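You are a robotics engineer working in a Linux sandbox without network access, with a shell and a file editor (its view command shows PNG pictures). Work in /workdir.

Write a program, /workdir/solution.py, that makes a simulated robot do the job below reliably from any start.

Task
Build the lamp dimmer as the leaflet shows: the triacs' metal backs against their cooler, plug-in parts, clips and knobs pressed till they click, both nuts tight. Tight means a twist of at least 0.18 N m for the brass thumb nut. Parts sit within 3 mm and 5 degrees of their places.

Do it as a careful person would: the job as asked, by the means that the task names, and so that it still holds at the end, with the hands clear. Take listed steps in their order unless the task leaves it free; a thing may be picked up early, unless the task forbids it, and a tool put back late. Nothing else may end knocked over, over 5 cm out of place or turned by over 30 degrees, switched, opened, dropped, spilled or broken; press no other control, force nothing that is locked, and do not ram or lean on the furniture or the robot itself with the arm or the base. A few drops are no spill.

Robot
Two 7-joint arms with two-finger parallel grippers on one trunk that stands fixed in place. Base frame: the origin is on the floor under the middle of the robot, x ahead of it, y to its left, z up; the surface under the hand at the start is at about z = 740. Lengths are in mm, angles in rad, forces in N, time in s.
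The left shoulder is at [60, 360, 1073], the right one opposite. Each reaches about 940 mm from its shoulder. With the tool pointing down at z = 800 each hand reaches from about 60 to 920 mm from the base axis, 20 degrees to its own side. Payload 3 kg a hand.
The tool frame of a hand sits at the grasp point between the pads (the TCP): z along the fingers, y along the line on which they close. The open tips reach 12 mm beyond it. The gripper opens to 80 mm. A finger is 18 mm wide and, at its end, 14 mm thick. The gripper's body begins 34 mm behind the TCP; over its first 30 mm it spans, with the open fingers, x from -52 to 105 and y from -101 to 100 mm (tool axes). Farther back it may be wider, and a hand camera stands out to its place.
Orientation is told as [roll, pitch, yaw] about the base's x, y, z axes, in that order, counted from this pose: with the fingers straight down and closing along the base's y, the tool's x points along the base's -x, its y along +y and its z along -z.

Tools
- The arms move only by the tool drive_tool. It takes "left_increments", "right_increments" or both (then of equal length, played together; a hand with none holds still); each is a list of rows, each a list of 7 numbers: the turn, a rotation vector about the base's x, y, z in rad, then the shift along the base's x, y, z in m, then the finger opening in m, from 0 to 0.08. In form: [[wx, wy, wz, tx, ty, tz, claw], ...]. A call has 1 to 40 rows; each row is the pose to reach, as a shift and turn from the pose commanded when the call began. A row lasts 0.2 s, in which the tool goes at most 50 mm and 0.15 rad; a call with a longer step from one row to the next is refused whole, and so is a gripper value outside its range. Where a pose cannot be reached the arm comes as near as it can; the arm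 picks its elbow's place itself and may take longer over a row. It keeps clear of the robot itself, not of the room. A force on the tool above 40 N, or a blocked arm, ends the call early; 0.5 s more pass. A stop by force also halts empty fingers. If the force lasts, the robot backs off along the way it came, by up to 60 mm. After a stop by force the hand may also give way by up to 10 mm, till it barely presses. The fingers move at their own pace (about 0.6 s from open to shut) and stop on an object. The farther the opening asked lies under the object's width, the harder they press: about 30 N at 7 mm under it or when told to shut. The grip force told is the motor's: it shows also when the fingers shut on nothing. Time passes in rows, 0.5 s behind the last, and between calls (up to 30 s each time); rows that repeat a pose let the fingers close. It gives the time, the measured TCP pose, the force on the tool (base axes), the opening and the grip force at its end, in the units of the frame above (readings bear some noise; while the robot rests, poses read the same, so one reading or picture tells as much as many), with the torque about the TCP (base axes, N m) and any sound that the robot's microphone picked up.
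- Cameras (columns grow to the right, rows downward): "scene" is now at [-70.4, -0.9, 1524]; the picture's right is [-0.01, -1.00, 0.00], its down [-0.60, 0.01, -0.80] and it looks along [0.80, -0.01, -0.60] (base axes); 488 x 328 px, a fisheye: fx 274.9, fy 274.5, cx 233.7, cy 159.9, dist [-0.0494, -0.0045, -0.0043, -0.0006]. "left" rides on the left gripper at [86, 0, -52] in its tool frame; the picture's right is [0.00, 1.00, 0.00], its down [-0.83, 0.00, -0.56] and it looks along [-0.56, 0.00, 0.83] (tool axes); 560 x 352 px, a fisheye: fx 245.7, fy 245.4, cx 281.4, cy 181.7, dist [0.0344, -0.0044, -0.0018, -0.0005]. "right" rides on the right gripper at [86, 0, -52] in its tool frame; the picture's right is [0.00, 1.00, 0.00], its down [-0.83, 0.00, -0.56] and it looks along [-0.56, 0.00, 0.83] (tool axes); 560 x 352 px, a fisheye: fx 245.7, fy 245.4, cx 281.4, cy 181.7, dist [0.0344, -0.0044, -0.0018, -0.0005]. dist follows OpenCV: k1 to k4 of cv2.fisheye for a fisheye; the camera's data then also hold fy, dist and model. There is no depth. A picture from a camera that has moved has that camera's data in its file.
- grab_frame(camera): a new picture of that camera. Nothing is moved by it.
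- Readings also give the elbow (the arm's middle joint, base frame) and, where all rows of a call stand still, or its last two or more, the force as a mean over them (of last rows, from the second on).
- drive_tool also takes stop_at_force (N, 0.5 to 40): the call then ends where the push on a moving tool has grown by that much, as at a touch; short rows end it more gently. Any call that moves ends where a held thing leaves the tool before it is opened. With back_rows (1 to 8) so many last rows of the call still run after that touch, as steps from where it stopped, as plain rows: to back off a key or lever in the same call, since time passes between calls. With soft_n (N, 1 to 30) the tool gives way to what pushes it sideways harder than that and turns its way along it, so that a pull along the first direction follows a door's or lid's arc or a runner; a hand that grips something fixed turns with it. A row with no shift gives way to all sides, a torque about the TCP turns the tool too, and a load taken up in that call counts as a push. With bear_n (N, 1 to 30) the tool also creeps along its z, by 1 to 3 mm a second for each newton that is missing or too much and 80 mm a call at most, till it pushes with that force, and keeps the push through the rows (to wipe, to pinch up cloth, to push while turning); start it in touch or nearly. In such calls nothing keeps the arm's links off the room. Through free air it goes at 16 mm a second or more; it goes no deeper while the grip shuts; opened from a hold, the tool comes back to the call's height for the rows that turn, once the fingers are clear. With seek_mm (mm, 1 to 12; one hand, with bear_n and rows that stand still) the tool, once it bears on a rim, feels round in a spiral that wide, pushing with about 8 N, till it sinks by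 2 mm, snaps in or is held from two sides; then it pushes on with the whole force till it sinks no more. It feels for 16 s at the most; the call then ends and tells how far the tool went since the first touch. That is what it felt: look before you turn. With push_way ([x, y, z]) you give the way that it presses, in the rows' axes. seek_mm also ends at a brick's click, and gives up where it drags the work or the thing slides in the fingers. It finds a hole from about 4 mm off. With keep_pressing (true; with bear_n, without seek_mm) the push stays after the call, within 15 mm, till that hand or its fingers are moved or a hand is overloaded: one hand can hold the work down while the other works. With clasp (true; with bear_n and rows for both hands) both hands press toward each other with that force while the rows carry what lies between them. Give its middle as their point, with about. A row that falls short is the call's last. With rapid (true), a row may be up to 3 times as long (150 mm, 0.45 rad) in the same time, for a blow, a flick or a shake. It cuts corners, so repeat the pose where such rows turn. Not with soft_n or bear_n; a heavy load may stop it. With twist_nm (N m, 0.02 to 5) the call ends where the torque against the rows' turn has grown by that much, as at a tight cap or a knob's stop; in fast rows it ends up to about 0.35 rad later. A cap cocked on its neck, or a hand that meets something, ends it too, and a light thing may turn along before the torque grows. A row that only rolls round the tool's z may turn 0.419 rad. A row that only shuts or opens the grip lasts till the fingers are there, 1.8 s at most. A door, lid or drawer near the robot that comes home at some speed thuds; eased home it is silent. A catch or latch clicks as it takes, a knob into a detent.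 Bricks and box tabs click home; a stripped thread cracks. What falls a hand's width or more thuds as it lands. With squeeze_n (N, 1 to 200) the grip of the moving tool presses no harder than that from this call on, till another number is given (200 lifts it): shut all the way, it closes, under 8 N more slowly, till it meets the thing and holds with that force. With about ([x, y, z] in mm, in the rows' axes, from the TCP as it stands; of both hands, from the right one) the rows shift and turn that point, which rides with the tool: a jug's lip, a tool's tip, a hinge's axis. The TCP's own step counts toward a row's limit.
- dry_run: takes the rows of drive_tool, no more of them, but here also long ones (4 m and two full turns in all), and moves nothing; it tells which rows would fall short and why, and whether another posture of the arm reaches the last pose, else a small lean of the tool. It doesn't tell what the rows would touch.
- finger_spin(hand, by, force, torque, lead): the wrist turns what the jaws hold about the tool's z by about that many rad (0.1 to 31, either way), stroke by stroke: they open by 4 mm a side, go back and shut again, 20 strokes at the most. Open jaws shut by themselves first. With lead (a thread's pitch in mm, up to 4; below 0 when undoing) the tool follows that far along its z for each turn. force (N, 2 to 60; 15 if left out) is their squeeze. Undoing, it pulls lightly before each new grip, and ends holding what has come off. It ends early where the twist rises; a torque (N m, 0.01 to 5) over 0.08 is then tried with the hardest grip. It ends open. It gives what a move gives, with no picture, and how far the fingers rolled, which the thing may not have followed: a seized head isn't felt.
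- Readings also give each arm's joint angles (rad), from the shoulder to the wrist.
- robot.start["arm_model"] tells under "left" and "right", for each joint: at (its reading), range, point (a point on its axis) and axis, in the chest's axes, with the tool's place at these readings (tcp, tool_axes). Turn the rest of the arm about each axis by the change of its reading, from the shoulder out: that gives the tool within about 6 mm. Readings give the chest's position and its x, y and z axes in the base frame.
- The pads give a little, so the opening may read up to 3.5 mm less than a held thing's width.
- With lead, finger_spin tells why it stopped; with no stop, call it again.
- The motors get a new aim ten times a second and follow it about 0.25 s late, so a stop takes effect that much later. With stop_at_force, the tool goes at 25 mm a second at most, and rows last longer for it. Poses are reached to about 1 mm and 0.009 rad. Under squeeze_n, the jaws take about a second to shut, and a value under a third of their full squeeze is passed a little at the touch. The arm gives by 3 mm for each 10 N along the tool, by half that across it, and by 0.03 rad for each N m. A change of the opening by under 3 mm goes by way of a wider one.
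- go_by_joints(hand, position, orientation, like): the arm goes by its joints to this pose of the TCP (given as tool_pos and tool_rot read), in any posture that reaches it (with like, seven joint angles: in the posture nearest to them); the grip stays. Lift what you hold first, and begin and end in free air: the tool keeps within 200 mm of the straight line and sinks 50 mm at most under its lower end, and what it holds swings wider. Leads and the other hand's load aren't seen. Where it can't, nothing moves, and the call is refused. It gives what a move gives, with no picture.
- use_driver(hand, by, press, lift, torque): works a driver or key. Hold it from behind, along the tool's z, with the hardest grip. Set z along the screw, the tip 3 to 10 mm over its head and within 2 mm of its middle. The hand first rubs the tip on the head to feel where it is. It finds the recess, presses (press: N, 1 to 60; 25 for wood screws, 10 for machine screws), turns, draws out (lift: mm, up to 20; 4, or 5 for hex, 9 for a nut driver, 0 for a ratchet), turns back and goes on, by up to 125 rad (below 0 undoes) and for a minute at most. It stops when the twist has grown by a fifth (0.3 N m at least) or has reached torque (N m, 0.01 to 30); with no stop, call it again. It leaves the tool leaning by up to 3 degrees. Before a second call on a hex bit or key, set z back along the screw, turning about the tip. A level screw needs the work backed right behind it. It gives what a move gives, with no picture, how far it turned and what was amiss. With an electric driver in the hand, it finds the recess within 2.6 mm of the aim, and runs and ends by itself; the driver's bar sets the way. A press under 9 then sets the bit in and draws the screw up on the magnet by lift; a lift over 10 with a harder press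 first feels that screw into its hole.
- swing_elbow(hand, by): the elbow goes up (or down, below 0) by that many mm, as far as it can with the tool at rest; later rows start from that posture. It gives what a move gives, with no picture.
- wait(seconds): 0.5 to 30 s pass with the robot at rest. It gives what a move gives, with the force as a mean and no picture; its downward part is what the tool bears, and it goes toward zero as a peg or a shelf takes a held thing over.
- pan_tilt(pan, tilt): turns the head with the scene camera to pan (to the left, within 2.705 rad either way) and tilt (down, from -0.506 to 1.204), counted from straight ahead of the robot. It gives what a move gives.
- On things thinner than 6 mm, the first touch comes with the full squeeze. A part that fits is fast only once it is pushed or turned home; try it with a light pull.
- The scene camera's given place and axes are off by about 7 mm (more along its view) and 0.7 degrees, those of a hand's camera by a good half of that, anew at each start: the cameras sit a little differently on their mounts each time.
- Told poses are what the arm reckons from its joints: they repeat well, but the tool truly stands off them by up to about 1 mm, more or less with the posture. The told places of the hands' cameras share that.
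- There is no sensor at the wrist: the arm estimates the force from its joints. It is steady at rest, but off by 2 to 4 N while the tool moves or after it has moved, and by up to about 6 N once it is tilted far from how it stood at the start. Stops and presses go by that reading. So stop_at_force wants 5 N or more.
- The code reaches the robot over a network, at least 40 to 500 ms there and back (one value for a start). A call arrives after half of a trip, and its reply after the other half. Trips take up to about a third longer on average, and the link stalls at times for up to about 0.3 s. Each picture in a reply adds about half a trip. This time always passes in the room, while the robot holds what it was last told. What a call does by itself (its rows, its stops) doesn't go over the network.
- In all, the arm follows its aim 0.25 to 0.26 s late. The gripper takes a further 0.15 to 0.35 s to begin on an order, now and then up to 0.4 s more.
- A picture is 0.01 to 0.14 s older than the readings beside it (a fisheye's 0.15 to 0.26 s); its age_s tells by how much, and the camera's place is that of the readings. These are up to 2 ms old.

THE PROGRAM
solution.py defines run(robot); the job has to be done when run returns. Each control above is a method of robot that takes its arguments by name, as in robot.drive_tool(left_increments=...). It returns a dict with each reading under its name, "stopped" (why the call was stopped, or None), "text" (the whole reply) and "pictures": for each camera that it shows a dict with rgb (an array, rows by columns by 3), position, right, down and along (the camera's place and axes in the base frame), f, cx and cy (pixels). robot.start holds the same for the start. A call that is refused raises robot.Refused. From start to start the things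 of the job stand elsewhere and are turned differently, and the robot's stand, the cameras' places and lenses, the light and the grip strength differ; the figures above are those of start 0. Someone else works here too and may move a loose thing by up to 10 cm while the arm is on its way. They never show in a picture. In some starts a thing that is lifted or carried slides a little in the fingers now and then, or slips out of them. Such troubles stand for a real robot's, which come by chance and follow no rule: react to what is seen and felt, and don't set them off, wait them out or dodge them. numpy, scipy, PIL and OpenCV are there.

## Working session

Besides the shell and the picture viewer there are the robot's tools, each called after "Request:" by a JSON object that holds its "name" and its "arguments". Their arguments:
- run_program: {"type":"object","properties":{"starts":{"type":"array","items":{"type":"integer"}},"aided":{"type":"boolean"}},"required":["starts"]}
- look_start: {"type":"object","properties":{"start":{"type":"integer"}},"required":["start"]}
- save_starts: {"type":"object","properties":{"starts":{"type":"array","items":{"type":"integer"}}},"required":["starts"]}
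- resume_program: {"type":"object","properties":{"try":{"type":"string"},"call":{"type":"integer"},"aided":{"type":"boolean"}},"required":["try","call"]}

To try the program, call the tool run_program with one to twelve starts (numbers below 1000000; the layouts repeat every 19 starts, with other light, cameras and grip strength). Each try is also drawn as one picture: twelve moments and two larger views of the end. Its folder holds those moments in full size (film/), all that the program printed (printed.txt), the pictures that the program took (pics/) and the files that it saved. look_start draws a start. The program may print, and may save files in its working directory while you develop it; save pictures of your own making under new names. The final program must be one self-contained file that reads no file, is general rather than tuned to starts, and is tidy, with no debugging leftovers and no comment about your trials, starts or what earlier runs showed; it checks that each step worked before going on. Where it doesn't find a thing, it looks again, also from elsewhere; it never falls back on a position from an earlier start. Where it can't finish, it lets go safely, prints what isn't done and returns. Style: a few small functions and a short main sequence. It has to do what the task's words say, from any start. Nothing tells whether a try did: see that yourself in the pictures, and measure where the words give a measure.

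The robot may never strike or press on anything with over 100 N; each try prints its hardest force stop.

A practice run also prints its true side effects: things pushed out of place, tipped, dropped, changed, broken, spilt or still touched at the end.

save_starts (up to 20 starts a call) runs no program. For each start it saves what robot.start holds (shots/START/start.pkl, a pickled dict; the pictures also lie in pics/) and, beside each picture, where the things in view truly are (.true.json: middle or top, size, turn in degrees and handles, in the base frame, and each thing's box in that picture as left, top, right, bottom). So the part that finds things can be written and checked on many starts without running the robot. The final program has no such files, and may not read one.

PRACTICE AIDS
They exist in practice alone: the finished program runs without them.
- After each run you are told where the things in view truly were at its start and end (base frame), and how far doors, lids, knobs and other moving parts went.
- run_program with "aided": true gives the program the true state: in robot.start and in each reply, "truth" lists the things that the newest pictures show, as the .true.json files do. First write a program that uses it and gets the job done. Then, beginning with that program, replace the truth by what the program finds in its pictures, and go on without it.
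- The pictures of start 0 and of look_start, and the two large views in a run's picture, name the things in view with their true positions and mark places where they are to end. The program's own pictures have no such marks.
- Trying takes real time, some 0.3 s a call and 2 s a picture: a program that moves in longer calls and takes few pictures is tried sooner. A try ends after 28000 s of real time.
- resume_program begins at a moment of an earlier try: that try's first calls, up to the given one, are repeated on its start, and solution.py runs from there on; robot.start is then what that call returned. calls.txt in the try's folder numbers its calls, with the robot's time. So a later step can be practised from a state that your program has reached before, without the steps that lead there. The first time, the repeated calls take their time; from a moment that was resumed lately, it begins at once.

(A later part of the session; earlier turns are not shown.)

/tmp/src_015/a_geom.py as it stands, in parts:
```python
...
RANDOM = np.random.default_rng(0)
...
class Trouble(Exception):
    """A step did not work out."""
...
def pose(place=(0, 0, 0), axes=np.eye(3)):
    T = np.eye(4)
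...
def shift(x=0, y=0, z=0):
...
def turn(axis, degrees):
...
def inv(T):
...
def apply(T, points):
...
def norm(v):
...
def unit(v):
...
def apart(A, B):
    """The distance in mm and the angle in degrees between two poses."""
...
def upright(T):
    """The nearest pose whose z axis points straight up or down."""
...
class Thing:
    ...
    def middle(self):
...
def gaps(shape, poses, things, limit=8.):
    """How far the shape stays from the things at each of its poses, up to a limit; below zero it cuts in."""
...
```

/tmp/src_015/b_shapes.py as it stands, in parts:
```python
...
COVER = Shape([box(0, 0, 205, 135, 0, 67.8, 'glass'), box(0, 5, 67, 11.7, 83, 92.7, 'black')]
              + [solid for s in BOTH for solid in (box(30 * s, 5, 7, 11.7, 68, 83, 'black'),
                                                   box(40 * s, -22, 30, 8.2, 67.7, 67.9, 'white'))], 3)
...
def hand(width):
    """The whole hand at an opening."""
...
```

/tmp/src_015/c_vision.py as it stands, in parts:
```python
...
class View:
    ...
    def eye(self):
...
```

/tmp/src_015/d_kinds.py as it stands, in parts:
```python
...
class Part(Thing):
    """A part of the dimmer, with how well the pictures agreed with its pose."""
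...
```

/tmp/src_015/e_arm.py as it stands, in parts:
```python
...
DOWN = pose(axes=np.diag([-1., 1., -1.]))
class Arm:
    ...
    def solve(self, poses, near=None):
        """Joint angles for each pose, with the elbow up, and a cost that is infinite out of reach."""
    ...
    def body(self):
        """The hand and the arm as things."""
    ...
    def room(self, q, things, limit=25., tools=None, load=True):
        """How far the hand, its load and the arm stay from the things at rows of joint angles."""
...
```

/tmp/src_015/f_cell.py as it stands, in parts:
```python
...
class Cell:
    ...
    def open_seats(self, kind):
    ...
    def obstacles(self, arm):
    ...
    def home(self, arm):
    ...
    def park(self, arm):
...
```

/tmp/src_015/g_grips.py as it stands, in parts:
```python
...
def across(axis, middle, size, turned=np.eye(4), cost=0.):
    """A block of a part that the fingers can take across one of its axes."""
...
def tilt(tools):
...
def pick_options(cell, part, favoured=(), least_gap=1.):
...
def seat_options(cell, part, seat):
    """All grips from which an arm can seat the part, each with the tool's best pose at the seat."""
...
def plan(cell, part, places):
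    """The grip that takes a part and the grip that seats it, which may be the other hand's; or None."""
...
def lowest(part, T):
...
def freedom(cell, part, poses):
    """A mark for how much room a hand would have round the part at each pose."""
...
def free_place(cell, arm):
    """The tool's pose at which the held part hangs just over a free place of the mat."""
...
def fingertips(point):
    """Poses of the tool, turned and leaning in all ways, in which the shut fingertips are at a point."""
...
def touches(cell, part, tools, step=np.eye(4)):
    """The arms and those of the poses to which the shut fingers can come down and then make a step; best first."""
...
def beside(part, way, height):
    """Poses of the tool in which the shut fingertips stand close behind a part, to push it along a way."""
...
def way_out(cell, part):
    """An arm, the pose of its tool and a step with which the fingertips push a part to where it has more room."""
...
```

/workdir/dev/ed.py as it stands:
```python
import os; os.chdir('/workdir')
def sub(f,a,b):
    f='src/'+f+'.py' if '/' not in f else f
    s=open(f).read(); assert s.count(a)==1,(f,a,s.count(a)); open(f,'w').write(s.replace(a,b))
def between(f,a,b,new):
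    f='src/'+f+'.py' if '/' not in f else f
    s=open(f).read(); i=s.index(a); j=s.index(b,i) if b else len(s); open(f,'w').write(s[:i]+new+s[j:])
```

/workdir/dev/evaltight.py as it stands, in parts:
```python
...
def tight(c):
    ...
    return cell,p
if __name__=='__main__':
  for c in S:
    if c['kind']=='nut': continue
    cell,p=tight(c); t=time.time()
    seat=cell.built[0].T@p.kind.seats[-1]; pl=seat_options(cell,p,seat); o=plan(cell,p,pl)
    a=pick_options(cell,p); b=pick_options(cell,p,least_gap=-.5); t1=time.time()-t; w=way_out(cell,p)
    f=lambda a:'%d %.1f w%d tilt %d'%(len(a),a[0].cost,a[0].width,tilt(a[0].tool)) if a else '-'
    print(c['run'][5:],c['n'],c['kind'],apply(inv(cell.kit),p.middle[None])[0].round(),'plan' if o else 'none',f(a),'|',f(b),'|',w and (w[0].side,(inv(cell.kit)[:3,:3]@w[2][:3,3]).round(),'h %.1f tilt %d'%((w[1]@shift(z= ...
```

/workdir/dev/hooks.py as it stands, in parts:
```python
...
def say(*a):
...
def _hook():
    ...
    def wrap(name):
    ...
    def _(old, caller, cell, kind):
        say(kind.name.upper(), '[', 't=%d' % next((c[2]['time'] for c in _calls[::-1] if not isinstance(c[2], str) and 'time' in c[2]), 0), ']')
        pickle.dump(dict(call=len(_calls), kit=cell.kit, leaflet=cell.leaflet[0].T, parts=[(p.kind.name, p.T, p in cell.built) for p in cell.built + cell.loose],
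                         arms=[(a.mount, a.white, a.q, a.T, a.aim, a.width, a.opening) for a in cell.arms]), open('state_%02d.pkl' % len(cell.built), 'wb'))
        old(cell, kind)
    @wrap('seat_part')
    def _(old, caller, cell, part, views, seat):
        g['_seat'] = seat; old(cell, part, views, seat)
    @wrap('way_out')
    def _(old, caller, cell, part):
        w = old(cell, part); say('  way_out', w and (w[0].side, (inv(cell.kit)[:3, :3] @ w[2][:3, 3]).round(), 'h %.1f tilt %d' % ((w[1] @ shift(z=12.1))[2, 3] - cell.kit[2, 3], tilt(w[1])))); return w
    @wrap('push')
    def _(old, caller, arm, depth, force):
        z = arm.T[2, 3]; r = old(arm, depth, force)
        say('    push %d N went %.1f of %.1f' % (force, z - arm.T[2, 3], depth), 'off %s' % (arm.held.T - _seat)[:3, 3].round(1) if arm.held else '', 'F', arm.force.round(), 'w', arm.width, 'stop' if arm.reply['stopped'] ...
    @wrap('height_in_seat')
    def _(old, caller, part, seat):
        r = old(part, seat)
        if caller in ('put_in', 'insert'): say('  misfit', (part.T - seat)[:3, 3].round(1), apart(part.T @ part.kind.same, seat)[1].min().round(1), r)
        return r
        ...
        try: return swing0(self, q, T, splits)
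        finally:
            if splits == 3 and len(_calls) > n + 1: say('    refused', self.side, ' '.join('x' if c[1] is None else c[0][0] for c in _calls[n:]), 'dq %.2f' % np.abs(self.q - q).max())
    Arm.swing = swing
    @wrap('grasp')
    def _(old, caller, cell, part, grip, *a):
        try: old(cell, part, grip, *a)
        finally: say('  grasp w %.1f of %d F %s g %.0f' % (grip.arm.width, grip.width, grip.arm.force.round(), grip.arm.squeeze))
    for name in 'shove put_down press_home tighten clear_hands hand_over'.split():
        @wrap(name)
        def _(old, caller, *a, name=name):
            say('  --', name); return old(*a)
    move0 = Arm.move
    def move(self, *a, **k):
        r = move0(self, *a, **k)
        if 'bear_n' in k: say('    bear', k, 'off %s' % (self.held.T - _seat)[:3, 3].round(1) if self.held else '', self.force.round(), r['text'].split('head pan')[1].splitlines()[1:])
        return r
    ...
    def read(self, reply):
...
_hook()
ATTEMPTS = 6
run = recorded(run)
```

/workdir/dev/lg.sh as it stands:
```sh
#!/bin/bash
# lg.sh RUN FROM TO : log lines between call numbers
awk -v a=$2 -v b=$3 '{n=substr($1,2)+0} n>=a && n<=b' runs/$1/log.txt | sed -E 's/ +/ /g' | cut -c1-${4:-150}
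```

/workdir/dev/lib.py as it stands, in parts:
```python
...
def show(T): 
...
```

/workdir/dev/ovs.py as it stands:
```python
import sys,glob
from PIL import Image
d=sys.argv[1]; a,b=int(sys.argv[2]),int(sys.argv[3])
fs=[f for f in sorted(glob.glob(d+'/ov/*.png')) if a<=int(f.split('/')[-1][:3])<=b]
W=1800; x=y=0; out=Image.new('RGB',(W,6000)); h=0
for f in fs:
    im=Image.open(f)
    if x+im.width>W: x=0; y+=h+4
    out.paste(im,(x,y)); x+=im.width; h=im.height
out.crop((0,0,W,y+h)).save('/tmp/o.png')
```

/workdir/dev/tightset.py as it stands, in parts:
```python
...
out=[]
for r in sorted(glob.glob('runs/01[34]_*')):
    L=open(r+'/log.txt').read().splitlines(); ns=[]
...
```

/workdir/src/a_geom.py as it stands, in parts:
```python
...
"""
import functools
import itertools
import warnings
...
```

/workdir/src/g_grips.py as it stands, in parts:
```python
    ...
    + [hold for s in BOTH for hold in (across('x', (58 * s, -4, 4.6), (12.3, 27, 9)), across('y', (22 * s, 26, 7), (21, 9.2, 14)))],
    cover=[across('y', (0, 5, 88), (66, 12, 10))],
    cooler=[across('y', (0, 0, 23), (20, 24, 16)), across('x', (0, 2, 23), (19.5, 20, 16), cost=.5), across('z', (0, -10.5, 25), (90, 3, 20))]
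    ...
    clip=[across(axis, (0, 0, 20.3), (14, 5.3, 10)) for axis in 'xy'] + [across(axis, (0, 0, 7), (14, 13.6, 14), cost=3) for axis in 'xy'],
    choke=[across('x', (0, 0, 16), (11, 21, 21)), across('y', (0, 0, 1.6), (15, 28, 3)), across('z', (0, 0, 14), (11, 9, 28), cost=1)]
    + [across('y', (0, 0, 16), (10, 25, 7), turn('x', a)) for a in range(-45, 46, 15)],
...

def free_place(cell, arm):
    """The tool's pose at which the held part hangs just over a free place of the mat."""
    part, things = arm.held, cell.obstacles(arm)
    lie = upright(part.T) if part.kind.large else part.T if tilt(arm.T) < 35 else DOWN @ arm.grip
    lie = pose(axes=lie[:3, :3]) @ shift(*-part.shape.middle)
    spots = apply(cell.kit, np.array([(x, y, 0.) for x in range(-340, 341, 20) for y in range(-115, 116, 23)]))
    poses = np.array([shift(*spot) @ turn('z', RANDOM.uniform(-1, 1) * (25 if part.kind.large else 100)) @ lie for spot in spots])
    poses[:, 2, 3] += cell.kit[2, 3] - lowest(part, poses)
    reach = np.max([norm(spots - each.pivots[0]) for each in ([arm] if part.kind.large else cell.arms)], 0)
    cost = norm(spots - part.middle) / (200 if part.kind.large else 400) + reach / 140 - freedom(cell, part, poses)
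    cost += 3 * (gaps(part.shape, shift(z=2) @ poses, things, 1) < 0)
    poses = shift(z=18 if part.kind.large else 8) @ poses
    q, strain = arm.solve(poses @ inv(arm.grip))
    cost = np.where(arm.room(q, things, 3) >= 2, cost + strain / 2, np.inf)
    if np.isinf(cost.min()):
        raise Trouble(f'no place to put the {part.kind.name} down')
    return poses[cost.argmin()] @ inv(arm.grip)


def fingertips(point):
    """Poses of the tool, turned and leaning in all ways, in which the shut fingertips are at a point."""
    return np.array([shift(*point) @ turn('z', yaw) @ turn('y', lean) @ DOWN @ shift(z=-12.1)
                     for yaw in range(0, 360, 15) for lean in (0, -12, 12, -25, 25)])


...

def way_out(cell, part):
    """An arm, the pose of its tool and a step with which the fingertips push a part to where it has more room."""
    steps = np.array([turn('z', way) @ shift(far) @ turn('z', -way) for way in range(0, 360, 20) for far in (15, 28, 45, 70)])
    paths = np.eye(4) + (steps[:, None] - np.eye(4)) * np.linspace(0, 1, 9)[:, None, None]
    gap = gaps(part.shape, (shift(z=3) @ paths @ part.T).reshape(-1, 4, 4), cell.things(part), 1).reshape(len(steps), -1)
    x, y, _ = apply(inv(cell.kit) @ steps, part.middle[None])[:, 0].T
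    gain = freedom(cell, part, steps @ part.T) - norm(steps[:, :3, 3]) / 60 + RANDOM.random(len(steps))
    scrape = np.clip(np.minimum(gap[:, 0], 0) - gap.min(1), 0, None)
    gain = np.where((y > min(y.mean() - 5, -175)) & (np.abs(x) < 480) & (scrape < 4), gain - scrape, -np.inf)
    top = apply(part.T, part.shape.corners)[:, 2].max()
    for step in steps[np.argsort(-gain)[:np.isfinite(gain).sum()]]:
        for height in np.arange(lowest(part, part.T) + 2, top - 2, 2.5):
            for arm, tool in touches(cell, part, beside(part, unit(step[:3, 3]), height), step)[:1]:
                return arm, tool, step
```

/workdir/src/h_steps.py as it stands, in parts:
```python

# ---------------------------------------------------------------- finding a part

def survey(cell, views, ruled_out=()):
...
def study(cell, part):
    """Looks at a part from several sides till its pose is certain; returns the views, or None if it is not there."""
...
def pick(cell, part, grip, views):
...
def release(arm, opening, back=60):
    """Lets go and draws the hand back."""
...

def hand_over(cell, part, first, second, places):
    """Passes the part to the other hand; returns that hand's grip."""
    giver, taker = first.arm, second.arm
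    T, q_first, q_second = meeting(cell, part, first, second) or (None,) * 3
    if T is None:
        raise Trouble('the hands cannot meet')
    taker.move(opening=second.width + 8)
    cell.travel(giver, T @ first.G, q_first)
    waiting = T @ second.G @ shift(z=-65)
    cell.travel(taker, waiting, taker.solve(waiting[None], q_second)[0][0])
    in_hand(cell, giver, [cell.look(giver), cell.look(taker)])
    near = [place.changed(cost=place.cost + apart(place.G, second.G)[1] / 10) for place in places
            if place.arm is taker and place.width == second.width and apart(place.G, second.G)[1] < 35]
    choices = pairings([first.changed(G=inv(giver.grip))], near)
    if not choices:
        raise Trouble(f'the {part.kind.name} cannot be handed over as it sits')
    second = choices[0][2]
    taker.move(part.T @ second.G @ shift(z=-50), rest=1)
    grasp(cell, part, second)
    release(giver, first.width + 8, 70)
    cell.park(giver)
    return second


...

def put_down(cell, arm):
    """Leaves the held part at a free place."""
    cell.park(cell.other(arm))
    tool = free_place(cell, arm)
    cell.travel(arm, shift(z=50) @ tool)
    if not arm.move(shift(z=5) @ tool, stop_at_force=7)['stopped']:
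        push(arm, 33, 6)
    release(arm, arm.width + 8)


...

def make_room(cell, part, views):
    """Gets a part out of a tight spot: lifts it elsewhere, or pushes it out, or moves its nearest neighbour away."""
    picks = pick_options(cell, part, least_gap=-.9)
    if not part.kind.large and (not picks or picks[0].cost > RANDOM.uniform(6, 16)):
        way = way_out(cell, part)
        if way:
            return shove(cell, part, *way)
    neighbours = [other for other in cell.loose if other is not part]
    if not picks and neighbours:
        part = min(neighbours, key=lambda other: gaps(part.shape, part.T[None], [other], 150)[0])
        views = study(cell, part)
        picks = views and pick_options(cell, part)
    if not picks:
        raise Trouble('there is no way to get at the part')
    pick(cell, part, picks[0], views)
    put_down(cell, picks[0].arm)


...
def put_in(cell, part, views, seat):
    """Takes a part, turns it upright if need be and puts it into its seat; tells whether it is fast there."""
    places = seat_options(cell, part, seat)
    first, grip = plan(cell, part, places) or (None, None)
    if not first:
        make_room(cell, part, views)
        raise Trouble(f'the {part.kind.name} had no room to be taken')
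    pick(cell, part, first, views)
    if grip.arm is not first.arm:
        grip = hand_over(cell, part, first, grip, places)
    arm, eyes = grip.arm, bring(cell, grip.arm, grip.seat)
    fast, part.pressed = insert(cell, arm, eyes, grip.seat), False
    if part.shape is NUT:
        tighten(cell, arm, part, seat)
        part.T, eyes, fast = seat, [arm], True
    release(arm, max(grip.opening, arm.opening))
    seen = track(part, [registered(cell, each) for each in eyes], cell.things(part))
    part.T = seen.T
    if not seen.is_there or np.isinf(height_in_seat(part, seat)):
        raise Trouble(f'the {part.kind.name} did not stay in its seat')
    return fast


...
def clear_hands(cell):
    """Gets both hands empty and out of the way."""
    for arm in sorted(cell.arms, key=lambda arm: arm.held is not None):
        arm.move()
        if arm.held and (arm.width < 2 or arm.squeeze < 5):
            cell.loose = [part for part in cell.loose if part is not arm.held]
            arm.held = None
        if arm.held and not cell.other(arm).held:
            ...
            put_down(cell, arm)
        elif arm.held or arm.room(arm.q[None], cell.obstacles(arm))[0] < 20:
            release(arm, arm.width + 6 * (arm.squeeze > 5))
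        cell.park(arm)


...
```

```bash
cd /workdir; export OMP_NUM_THREADS=1 OPENBLAS_NUM_THREADS=1; python3 dev/ovs.py runs/015_start13 58 68; dev/lg.sh 015_start13 417 440; dev/lg.sh 015_start13 581 598; grep SURVEY runs/015_start13/log.txt | cut -c1-200 | head -7
```

```text
[417] 58 study choke 2.5/0.50 [1793, 1296] true [-0.1, -0.6, 0.4] tilt 93/93
[417] plan 4.2+4.9 left w28/37 tilt 3 [-12. 0. 14.] -> right w25 place tilt 10 [ 2. -0. 28.]
[420] 59 grasp choke 2.4/0.54 moved 0.5 mm 1.4 deg true [-0.0, -0.9, 0.0] tilt 93/93
[422] 60 grasp choke 2.2/0.47 moved 0.5 mm 3.0 deg true [-0.0, -0.1, 0.4] tilt 93/93
[427] TROUBLE the fingers did not close on the choke as planned
[427] grasp w 31.0 of 28 F [ 2. -0. 5.] g 28
[427] -- clear_hands
[436] 61 study choke -3.2/0.10 [-1365, -1587] true [96.7, 20.3, 34.0] tilt 91/130
[438] 62 study choke -3.1/0.15 [-1520, -1576, -1632] true [0.8, 21.9, 30.0] tilt 90/129
[581] 65 study choke 2.7/0.54 [1967] true [-0.9, -0.2, 0.2] tilt 93/94
[581] plan 4.9+4.7 left w28/37 tilt 28 [-12. 0. 14.] -> right w25 place tilt 10 [ 2. -0. 28.]
[584] 66 grasp choke 2.8/0.50 moved 1.3 mm 4.5 deg true [-0.9, -0.3, 1.5] tilt 93/90
[586] 67 grasp choke 3.1/0.52 moved 0.3 mm 0.7 deg true [-0.7, -0.1, 0.4] tilt 93/94
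[591] grasp w 29.0 of 28 F [1. 2. 5.] g 27
[592] -- hand_over
[597] 68 in_hand choke 1.9/0.48 moved 0.5 mm 4.7 deg true [-0.4, 0.8, -0.0] tilt 31/31
[597] TROUBLE the choke cannot be handed over as it sits
[597] -- clear_hands
[32] SURVEY cool(259,-86) cove(-260,62) chok(-310,-180) nut(343,-165) capa(-201,-167) chok(-375,-117) nut(292,-180) fuse(-36,-126) knob(-232,-54) knob(-159,-51) capa(-194,169) clip(133,-53) clip(196,-
[64] SURVEY cool(259,-86) boar(326,141) cove(-259,62) chok(-375,-117) capa(-200,-167) nut(342,-165) nut(292,-180) chok(-310,-180) fuse(-36,-126) knob(-159,-51) knob(-232,-54) capa(-193,168) clip(196,-
[314] SURVEY cove(-259,62) nut(343,-165) chok(-310,-180) chok(-375,-118) capa(-201,-167) nut(292,-180) fuse(-36,-126) knob(-159,-51) knob(-232,-54) capa(-192,168) clip(271,-86)
[470] SURVEY cove(-259,62) nut(342,-165) nut(291,-180) capa(-201,-167) fuse(-36,-126) knob(-159,-51) knob(-232,-54) capa(-193,168)
[502] SURVEY cove(-259,62) capa(-201,-167) nut(343,-164) fuse(-36,-126) nut(291,-180) knob(-159,-51) knob(-232,-54) capa(-385,-114) chok(-188,163)
[542] SURVEY cove(-259,62) nut(343,-165) capa(-201,-167) nut(292,-180) fuse(-37,-126) knob(-159,-51) knob(-232,-54) capa(-193,169)
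[576] SURVEY cove(-259,62) nut(342,-165) nut(291,-181) capa(-200,-167) chok(-385,-112) fuse(-36,-126) knob(-159,-51) knob(-232,-54) capa(-193,168)
```

View /tmp/o.png

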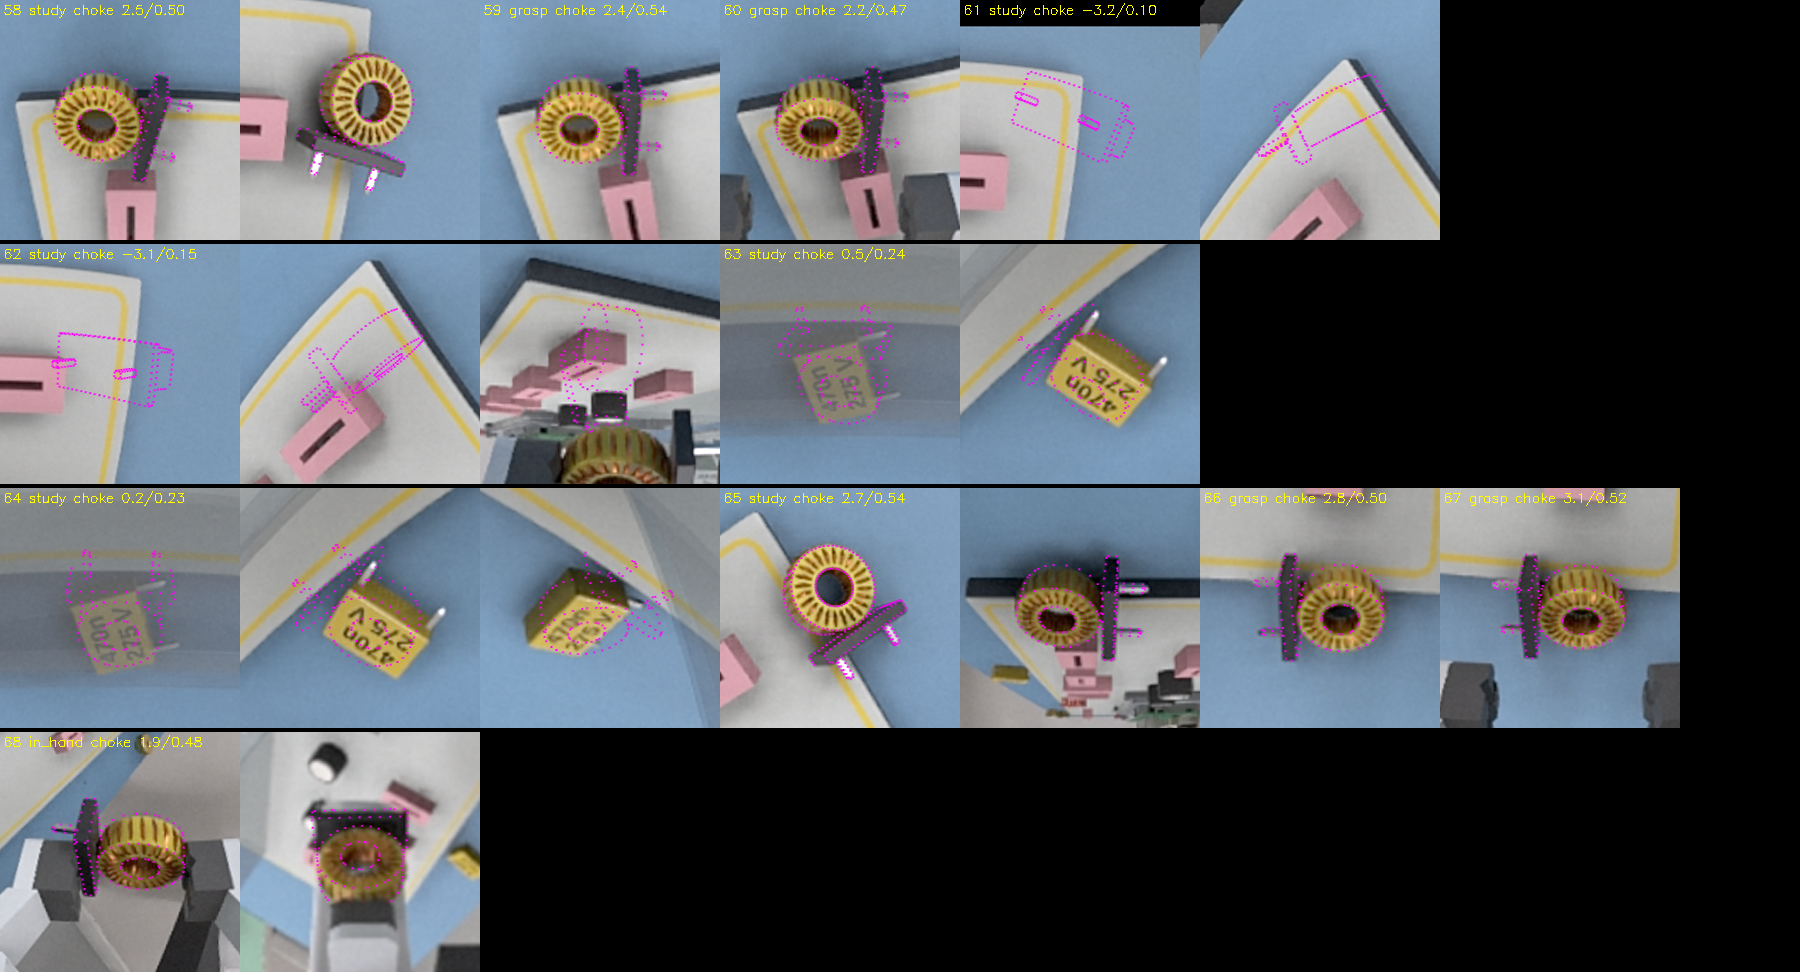

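```bash
cd /workdir; for s in 5 6 8 10 17 15; do echo "== $s"; awk '/CHOKE/{p=1} /COVER/{p=0} p' runs/015_start$s/log.txt | grep "plan\|PLAN\|way_out\|TROUBLE\|grasp w\|put_down\|HEARD" | sed -E 's/ +/ /g; s/ place tilt.*//; s/ F \[.*//; s/TROUBLE the//; s/^\[[0-9]+\]//; s/array//; s/had no room to be taken/noroom/' | tr '\n' ';' | cut -c1-1500; echo; done
```

```text
== 5
 plan 4.4+4.5 right w28/37 tilt 5 [7. 0. 0.] -> left w25; grasp w 27.2 of 28; grasp w 24.1 of 25; plan 4.8+4.6 left w28/37 tilt 5 [-12. 0. 14.] -> right w25; grasp w 29.2 of 28;  choke cannot be handed over as it sits; -- put_down; plan 5.0+4.6 left w28/37 tilt 14 [-9. 0. -2.] -> right w25; grasp w 27.2 of 28; grasp w 23.9 of 25; plan 3.6+5.3 left w24/33 tilt 10 [-0. 14. 3.] -> right w24; grasp w 22.9 of 24; grasp w 23.0 of 24; plan 3.7+5.7 left w26/35 tilt 1 [ 0. -12. 2.] -> right w26;  capacitor is not where it was; grasp w 35.3 of 26; plan 3.5+5.6 right w26/35 tilt 11 [-0. 14. 3.] -> left w26; grasp w 25.4 of 26; grasp w 25.4 of 26; NO PLAN; grasp w 25.4 of 26; -- put_down;  capacitor noroom; plan 3.0+2.8 right w26/35 tilt 20 [-0. 12. 5.] -> left w10; grasp w 25.6 of 26; grasp w 9.5 of 10;

== 6
 NO PLAN; way_out ('left', ([15., -3., -0.]), 'h 9.5 tilt 12');  choke noroom; NO PLAN; way_out ('left', ([15., -3., -0.]), 'h 2.4 tilt 12');  choke noroom; NO PLAN; grasp w 29.0 of 28; -- put_down;  choke noroom; plan 4.5+4.8 right w28/37 tilt 5 [-12. 0. 14.] -> left w25;  fingers did not close on the choke as planned; grasp w 31.0 of 28; plan 4.5+4.7 right w28/37 tilt 5 [-12. 0. 14.] -> left w25; grasp w 28.7 of 28; grasp w 24.1 of 25; plan 4.7+4.6 left w28/37 tilt 6 [-12. 0. 14.] -> right w25; grasp w 28.7 of 28; grasp w 24.1 of 25; plan 2.8+4.7 left w18/27 tilt 23 [ -0. -13. 9.] -> right w24; grasp w 17.1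 of 18; grasp w 23.5 of 24; plan 3.0+3.2 left w26/35 tilt 10 [-0. 13. 7.] -> right w10; grasp w 25.5 of 26; grasp w 9.6 of 10; plan 3.5+2.2 left w26/35 tilt 21 [-0. 10. 1.] -> right w10; grasp w 25.5 of 26; grasp w 9.9 of 10;

== 8
 plan 4.9+4.5 left w28/37 tilt 15 [ 9. 0. -2.] -> right w25; grasp w 27.2 of 28; grasp w 24.1 of 25; plan 4.6+4.7 left w28/37 tilt 15 [-9. 0. -2.] -> right w25; grasp w 27.2 of 28; grasp w 24.1 of 25; plan 2.8+2.6 left w24/33 tilt 11 [ 0. -13. 7.] -> right w10; grasp w 23.1 of 24; grasp w 8.8 of 10; plan 3.0+2.4 right w26/35 tilt 11 [ 0. -12. 3.] -> left w10; grasp w 25.5 of 26; grasp w 9.9 of 10; plan 2.9+2.7 right w26/35 tilt 10 [ 0. -12. 3.] -> left w10; grasp w 25.5 of 26; grasp w 9.5 of 10;

== 10
 plan 5.5+4.9 left w28/37 tilt 6 [-7. 0. 2.] -> right w25; grasp w 27.3 of 28; grasp w 24.2 of 25; NO PLAN; way_out ('left', ([-10., 12., -0.]), 'h 2.2 tilt 0');  choke noroom; NO PLAN; way_out ('left', ([-10., 12., -0.]), 'h 1.9 tilt 0');  choke noroom; NO PLAN; way_out ('left', ([-5., 14., -0.]), 'h 3.6 tilt 0');  choke noroom; NO PLAN; grasp w 24.5 of 25; -- put_down;  choke noroom; plan 4.7+4.8 right w28/37 tilt 4 [10. -0. -0.] -> left w25; grasp w 27.3 of 28; grasp w 24.2 of 25; plan 2.6+2.5 left w24/33 tilt 10 [-0. 13. 7.] -> right w10; grasp w 23.2 of 24; grasp w 9.0 of 10; NO PLAN; grasp w 25.7 of 26; -- put_down;  capacitor noroom; plan 3.1+2.6 right w26/35 tilt 10 [ 0. -12. 3.] -> left w10; grasp w 25.4 of 26; grasp w 9.6 of 10; plan 2.9+2.8 left w26/35 tilt 10 [-0. 10. 4.] -> right w10; grasp w 25.7 of 26; grasp w 9.6 of 10;

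== 17
 plan 5.2+4.6 right w28/37 tilt 16 [-9. 0. -2.] -> left w25; grasp w 27.3 of 28; grasp w 24.1 of 25; plan 5.9+5.0 left w28/37 tilt 25 [-8. 0. -3.] -> right w25; grasp w 27.3 of 28; grasp w 24.1 of 25; plan 2.3+4.7 left w18/27 tilt 2 [ -0. -13. 9.] -> right w24; grasp w 16.8 of 18; grasp w 23.5 of 24; plan 2.1+5.0 left w19/28 tilt 1 [ 0. 12. 10.] -> right w26; grasp w 18.0 of 19; grasp w 25.2 of 26;  capacitor does not sit in the fingers as it did; -- put_down; plan 3.0+2.9 left w26/35 tilt 20 [-0. 12. 5.] -> right w10; grasp w 25.5 of 26; grasp w 9.3 of 10; plan 4.2+5.2 left w19/28 tilt 24 [-9. 13. 10.] -> right w10; grasp w 18.3 of 19; grasp w 9.6 of 10;

== 15
 plan 5.1+6.0 left w28/37 tilt 25 [-8. 0. -3.] -> right w11; grasp w 27.3 of 28; grasp w 11.0 of 11; plan 7.3+4.5 left w28/32 tilt 26 [ 9. -0. -2.] -> right w25; grasp w 27.3 of 28; grasp w 24.1 of 25; NO PLAN; way_out None; re is no way to get at the part; NO PLAN; way_out None; re is no way to get at the part; NO PLAN; way_out None; re is no way to get at the part; NO PLAN; way_out None; re is no way to get at the part; NO PLAN; way_out ('left', ([ 5., 14., -0.]), 'h 7.6 tilt 24');  fuse noroom; NO PLAN; way_out ('left', ([10., 11., -0.]), 'h 9.7 tilt 24');  fuse noroom; TROUBLE a fuse could not be built in;
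```

```bash
cd /workdir; export OMP_NUM_THREADS=1 OPENBLAS_NUM_THREADS=1; cat > /tmp/e.py <<'E'
exec(open('/workdir/dev/ed.py').read())
sub('a_geom',"import functools\n","import copy\nimport functools\n")
sub('g_grips',"across('z', (0, 0, 14), (11, 9, 28), cost=1)]","across('z', (0, 0, 14.2), (11, 9, 28.6), cost=3.5)]")
sub('g_grips',"cover=[across('y', (0, 5, 88), (66, 12, 10))],","cover=[across('y', (0, 5, 88), (66, 12, 10)), across('x', (0, 5, 81), (67, 12, 24), cost=2)],")
between('g_grips',"def free_place(","def fingertips(",'''def free_place(cell, arm, shunned=()):
    """The tool's pose at which the held part hangs just over a free place, far from some shunned things."""
    part, things, large = arm.held, cell.obstacles(arm), arm.held.kind.large
    lie = upright(part.T) if large else part.T if tilt(arm.T) < 35 else DOWN @ arm.grip
    lie = pose(axes=lie[:3, :3]) @ shift(*-part.shape.middle)
    xs, ys = (range(-475, 476, 25), range(-110, 141, 25)) if part.shape is COVER else (range(-340, 341, 20), range(-115, 116, 23))
    spots = apply(cell.kit, np.array([(x, y, 0.) for x in xs for y in ys]))
    poses = np.array([shift(*spot) @ turn('z', RANDOM.uniform(-1, 1) * (50 if large else 100)) @ lie for spot in spots])
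    poses[:, 2, 3] += cell.kit[2, 3] - lowest(part, poses)
    reach = np.max([norm(spots - each.pivots[0]) for each in ([arm] if large else cell.arms)], 0)
    cost = norm(spots - part.middle) / 400 + reach / 140 - freedom(cell, part, poses) - gaps(part.shape, poses, shunned, 170) / 20
    cost += 8 * (gaps(part.shape, shift(z=2) @ poses, things, 1) < 0)
    cost[apply(inv(cell.kit) @ poses, part.shape.corners)[..., 1].min(1) < -195] = np.inf
    poses = shift(z=18 if large else 8) @ poses
    q, strain = arm.solve(poses @ inv(arm.grip))
    cost = np.where(arm.room(q, things, 3) >= 2, cost + strain / 2, np.inf)
    if np.isinf(cost.min()):
        raise Trouble(f'no place to put the {part.kind.name} down')
    return poses[cost.argmin()] @ inv(arm.grip)


''')
between('g_grips',"def way_out(",None,'''def ways_out(cell, part):
    """Arms, poses of their tools and steps with which the fingertips can push a part; to roomy places first."""
    steps = np.array([turn('z', way) @ shift(far) @ turn('z', -way) for way in range(0, 360, 20) for far in (15, 30, 50, 80)])
    paths = np.eye(4) + (steps[:, None] - np.eye(4)) * np.linspace(0, 1, 9)[:, None, None]
    gap = gaps(part.shape, (shift(z=3) @ paths @ part.T).reshape(-1, 4, 4), cell.things(part), 1).reshape(len(steps), -1)
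    scrape = np.clip(np.minimum(gap[:, 0], 0) - gap.min(1), 0, None)
    gain = freedom(cell, part, steps @ part.T) - scrape + 2 * RANDOM.random(len(steps))
    x, y, _ = apply(inv(cell.kit) @ steps, part.middle[None])[:, 0].T
    good = (y > min(y.mean() - 5, -175)) & (np.abs(x) < 480) & (scrape < 4)
    heights = np.arange(lowest(part, part.T) + 2, apply(part.T, part.shape.corners)[:, 2].max() - 2, 2.5)
    for step in steps[good][np.argsort(-gain[good])]:
        found = (touch for height in heights for touch in touches(cell, part, beside(part, unit(step[:3, 3]), height), step))
        yield from ((*touch, step) for touch in itertools.islice(found, 1))


def pick_cost(cell, part, T, gone=None):
    """What the best grip would cost if the part lay at a pose and a neighbour were gone."""
    imagined = copy.copy(cell)
    imagined.loose = [other for other in cell.loose if other not in (part, gone)]
    return min((grip.cost for grip in pick_options(imagined, Part(part.kind, T))), default=20)
''')
sub('h_steps','''def put_down(cell, arm):
    """Leaves the held part at a free place."""
    cell.park(cell.other(arm))
    tool = free_place(cell, arm)''','''def put_down(cell, arm, shunned=()):
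    """Leaves the held part at a free place."""
    cell.park(cell.other(arm))
    tool = free_place(cell, arm, shunned)''')
between('h_steps',"def make_room(","\n# ------",'''def set_aside(cell, part, views=None, shunned=()):
    """Lifts a part to a free place."""
    views = views or study(cell, part)
    for grip in pick_options(cell, part, least_gap=-.9)[:1] if views else []:
        pick(cell, part, grip, views)
        put_down(cell, grip.arm, shunned)


def remedies(cell, part, views):
    """The ways to get a part out of a tight spot, with their costs: to lift it, to push it or to lift a neighbour away."""
    found = [(grip.cost, set_aside, part, views) for grip in pick_options(cell, part, least_gap=-.9)[:1]]
    if found and found[0][0] < 6:
        return found
    for arm, tool, step in itertools.islice(ways_out(cell, part), 0 if part.kind.large else 12):
        found.append((3 + norm(step[:3, 3]) / 60 + pick_cost(cell, part, step @ part.T), shove, part, arm, tool, step))
    near = [(gaps(part.shape, part.T[None], [other], 130)[0], other) for other in cell.loose if other is not part]
    for gap, other in sorted(near, key=lambda pair: pair[0] - 60 * pair[1].kind.large)[:3]:
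        if gap < 130 and pick_cost(cell, other, other.T) < 20:
            found.append((3 + gap / 60 + pick_cost(cell, part, part.T, other), set_aside, other, None, [part]))
    return found


def make_room(cell, part, views):
    """Tries one of the best remedies for a part that cannot be taken as it lies."""
    for _, remedy, *details in sorted(remedies(cell, part, views), key=lambda choice: choice[0] + 2 * RANDOM.random())[:1]:
        remedy(cell, *details)

''')
sub('h_steps',"""        elif arm.held or arm.room(arm.q[None], cell.obstacles(arm))[0] < 20:
            release(arm, arm.width + 6 * (arm.squeeze > 5))
""","""        elif arm.held or arm.squeeze > 5 and arm.width > 2:
            shake_off(cell, arm)
        elif arm.room(arm.q[None], cell.obstacles(arm))[0] < 20:
            release(arm, arm.opening if arm.width > 2 else 0)
""")
sub('h_steps','''def hand_over(''','''def shake_off(cell, arm):
    """Lets go of something that may be hooked on a finger, opening as wide as there is room for."""
    things, width = cell.fixed + cell.built + cell.other(arm).body(), round(arm.width)
    for back in 12, 48:
        roomy = [more for more in (22, 16, 10) if gaps(hand(min(width + more, 80)), arm.aim[None], things)[0] > .5]
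        arm.held = None
        arm.move(opening=width + max(roomy, default=6))
        arm.move(arm.aim @ shift(z=-back), pace=15)


def hand_over(''')
between('dev/hooks.py',"    @wrap('way_out')","    @wrap('push')","""    @wrap('remedies')
    def _(old, caller, cell, part, views):
        r = old(cell, part, views)
        say('  remedies', ' '.join('%.1f:%s' % (c[0], c[2].kind.name if c[1] is set_aside else (inv(cell.kit)[:3, :3] @ c[5][:3, 3])[:2].round().astype(int).tolist()) for c in sorted(r, key=lambda c: c[0])[:6])); return r
    @wrap('shove')
    def _(old, caller, cell, part, arm, tool, step):
        m = part.middle; old(cell, part, arm, tool, step)
        say('  shove', arm.side, (inv(cell.kit)[:3, :3] @ step[:3, 3]).round(), 'h %.1f tilt %d went %.0f' % ((tool @ shift(z=12.1))[2, 3] - cell.kit[2, 3], tilt(tool), norm(part.middle - m)))
""")
sub('dev/hooks.py',"'shove put_down","'shake_off put_down")
sub('dev/hooks.py',"ATTEMPTS = 6\n","")
sub('dev/tightset.py',"runs/01[34]_*","runs/01[3-9]_*")
between('dev/evaltight.py',"if __name__",None,"""if __name__=='__main__':
  for c in S:
    if c['kind']=='nut' or not any(k in c['run']+' ' for k in sys.argv[1:] or ['']): continue
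    cell,p=tight(c); t=time.time(); seats=np.array(cell.open_seats(p.kind))
    o=plan(cell,p,seat_options(cell,p,seats[apart(p.T,seats)[0].argmin()])); t1=time.time()-t; r=[] if o else remedies(cell,p,None)
    print(c['run'][5:],c['n'],c['kind'],apply(inv(cell.kit),p.middle[None])[0].round(),'plan %.1f w%d'%(o[0].cost,o[0].width) if o else ' '.join('%.1f:%s' % (c[0], c[2].kind.name if c[1] is set_aside else (inv(cell.kit)[:3, :3] @ c[5][:3, 3])[:2].round().astype(int).tolist()) for c in sorted(r, key=lambda c: c[0])[:5]),'%.0f/%.0fs'%(t1,time.time()-t-t1),flush=True)
""")
E
python3 /tmp/e.py; python3 dev/tightset.py; (python3 dev/evaltight.py 015_ > /tmp/a.txt 2>&1 &) ; python3 dev/evaltight.py "014_start1 " 014_start0 013_start3; sleep 45; cat /tmp/a.txt
```

```text
37
013_start3 23 triac [ 70. 131.   5.] 23.2:[-10, -11] 23.2:[15, -3] 23.2:[-15, 3] 23.2:[15, 3] 23.2:[5, -14] 1/3s
013_start3 26 triac [ 56. 128.   3.] plan 6.5 w16 2/0s
014_start0 55 choke [ 80. 106.   7.] 5.6:choke 2/0s
014_start0 68 choke [-341. -147.    7.] plan 6.8 w29 1/0s
014_start0 69 choke [-356. -155.    5.] plan 7.3 w29 1/0s
014_start0 72 choke [-364. -164.   -1.] plan 6.9 w29 1/0s
014_start0 78 choke [-371. -165.   -1.] plan 6.8 w29 1/0s
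014_start1 75 choke [40. -4. 37.] 7.0:[-30, -5] 7.5:[-49, -9] 9.6:[-10, -11] 10.4:[-15, -3] 14.7:choke 1/12s
014_start1 102 capacitor [-293. -101.    6.] 11.8:[0, 15] 23.5:knob 24.0:cover 24.9:knob 1/7s
014_start1 105 capacitor [-298.  -93.    6.] 5.8:[-49, 9] 6.2:[15, 3] 6.3:[79, 14] 6.4:[-79, -14] 6.5:[-79, 14] 1/10s
014_start1 109 capacitor [-164.  109.    6.] 2.5:capacitor 1/0s
014_start1 122 capacitor [-150.   76.    6.] 2.3:capacitor 1/0s
014_start1 159 capacitor [16. 10. 34.]  1/6s
015_start10 68 choke [-140.  180.   -0.] 6.7:cover 7.3:[-19, 23] 23.2:[-5, 14] 23.2:[0, 15] 23.2:[-13, 8] 2/15s
015_start10 70 choke [-144.  186.   -1.] 7.0:cover 7.3:[0, 15] 8.2:[-5, 14] 10.2:[-19, 23] 23.2:[-10, 12] 1/14s
015_start10 71 choke [-145.  196.   -2.] 3.7:choke 1/0s
015_start10 94 capacitor [-402.   18.   -2.] 2.9:capacitor 1/0s
015_start13 100 capacitor [-193.  169.   -2.] 5.5:cover 1/12s
015_start13 105 capacitor [-203.  169.   -2.] 5.6:cover 23.2:[-15, 3] 1/9s
015_start13 106 capacitor [-210.  169.   -2.] 5.3:cover 1/8s
015_start13 111 capacitor [-221.  171.   -2.] 5.3:cover 1/6s
015_start15 69 fuse [-141.  124.    5.] 8.0:cover 24.7:capacitor 1/21s
015_start5 96 capacitor [-217.  155.    5.] 5.0:capacitor 1/0s
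```

```bash
cd /workdir; export OMP_NUM_THREADS=1 OPENBLAS_NUM_THREADS=1; tail -5 /tmp/a.txt; cat > /tmp/t.py <<'E'
__name__='x'
exec(open('/workdir/dev/evaltight.py').read())
for c in S:
    if (c['run'][5:],c['n']) not in (('015_start13',100),('015_start15',69),('015_start10',68),('014_start1',102)): continue
    cell,p=tight(c); cover=[q for q in cell.loose if q.shape is COVER][0]
    g=pick_options(cell,cover)[0]; arm=g.arm
    seat=cell.open_seats(cover.kind)[0]; L=cell.loose; cell.loose=[cover]; o=plan(cell,cover,seat_options(cell,cover,seat)); cell.loose=L
    print(c['run'],'cover pick %.1f w%d tilt %d'%(g.cost,g.width,tilt(g.tool)),'plan',o and '%.1f+%.1f w%d tilt %d'%(o[0].cost,o[1].cost,o[0].width,tilt(o[0].tool)),apply(inv(cell.kit),cover.middle[None])[0].round())
    arm.T=shift(z=75)@g.tool; arm.q=arm.solve(arm.T[None])[0][0]; arm.width=g.width; arm.held=cover; arm.grip=inv(g.G); T0=cover.T
    oth=cell.other(arm); oth.T=cell.home(oth); oth.q=oth.solve(oth.T[None])[0][0]
    for k in range(2):
        cover.T=arm.T@arm.grip; t=time.time(); tool=free_place(cell,arm,[p]); cover.T=shift(z=-18)@tool@arm.grip
        print('   to',show(inv(cell.kit)@cover.T),'then pick %.1f'%pick_cost(cell,p,p.T),'others',[round(pick_cost(cell,q,q.T),1) for q in cell.loose if q is not p],'%.0fs'%(time.time()-t))
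E
python3 /tmp/t.py
```

```text
015_start15 69 fuse [-141.  124.    5.] 8.0:cover 24.7:capacitor 1/21s
015_start5 96 capacitor [-217.  155.    5.] 5.0:capacitor 1/0s
015_start6 49 choke [-85. 111.   7.] 10.3:cover 23.2:[15, -3] 23.2:[-13, -7] 23.2:[-15, -3] 23.5:[-30, -5] 1/14s
015_start6 50 choke [-74. 110.   7.] 11.5:cover 12.6:[15, -3] 23.2:[-10, -11] 23.2:[13, -8] 23.2:[-13, -7] 1/15s
015_start6 51 choke [-61. 109.   7.] 8.2:choke 11.4:cover 23.2:[-10, -11] 23.2:[-13, -7] 23.2:[15, -3] 1/16s
runs/014_start1 cover pick 1.3 w12 tilt 0 plan 1.5+1.5 w12 tilt 0 [-287.  104.   45.]
   to [-475.  115.    0.] rpy [ -0.    -0.   -65.46] then pick 20.0 others [np.float64(1.4), 20, np.float64(2.6), np.float64(2.7), np.float64(2.3), np.float64(2.2)] 13s
   to [-475.  115.    0.] rpy [ -0.    -0.   -61.39] then pick 20.0 others [np.float64(1.3), 20, np.float64(2.7), np.float64(2.7), np.float64(2.4), np.float64(2.2)] 11s
runs/015_start10 cover pick 1.4 w12 tilt 0 plan 1.5+1.4 w12 tilt 0 [-260.   62.   46.]
   to [-450.  140.   -0.] rpy [-0.   -0.   15.75] then pick 3.2 others [np.float64(1.4), np.float64(2.7), np.float64(2.6), np.float64(2.6), np.float64(2.3), 20, np.float64(2.2), np.float64(2.2)] 11s
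   to [-475.   90.   -0.] rpy [-0.    0.   42.93] then pick 3.3 others [np.float64(1.4), np.float64(2.6), np.float64(2.6), np.float64(2.7), np.float64(2.4), 20, np.float64(2.2), np.float64(2.1)] 10s
runs/015_start13 cover pick 1.4 w12 tilt 9 plan 1.5+1.5 w12 tilt 10 [-260.   62.   46.]
   to [-475.  -10.   -0.] rpy [  0.   -0.  -39.7] then pick 2.2 others [np.float64(1.4), np.float64(3.5), np.float64(2.8), np.float64(2.2), np.float64(2.3)] 9s
   to [-475.  -10.   -0.] rpy [  0.    -0.   -49.59] then pick 2.2 others [np.float64(1.4), np.float64(3.3), np.float64(3.0), np.float64(2.2), np.float64(2.3)] 9s
runs/015_start15 cover pick 3.6 w67 tilt 6 plan None [-299.  127.   44.]
   to [-475.  -10.    0.] rpy [   0.     -0.   -178.05] then pick 4.3 others [np.float64(1.5), np.float64(2.1), np.float64(2.7), np.float64(2.2), np.float64(2.7), np.float64(2.4), np.float64(2.3)] 11s
   to [-475.  -10.    0.] rpy [   0.     -0.   -171.61] then pick 4.3 others [np.float64(1.5), np.float64(2.2), np.float64(2.8), np.float64(2.0), np.float64(2.7), np.float64(2.3), np.float64(2.4)] 10s
```

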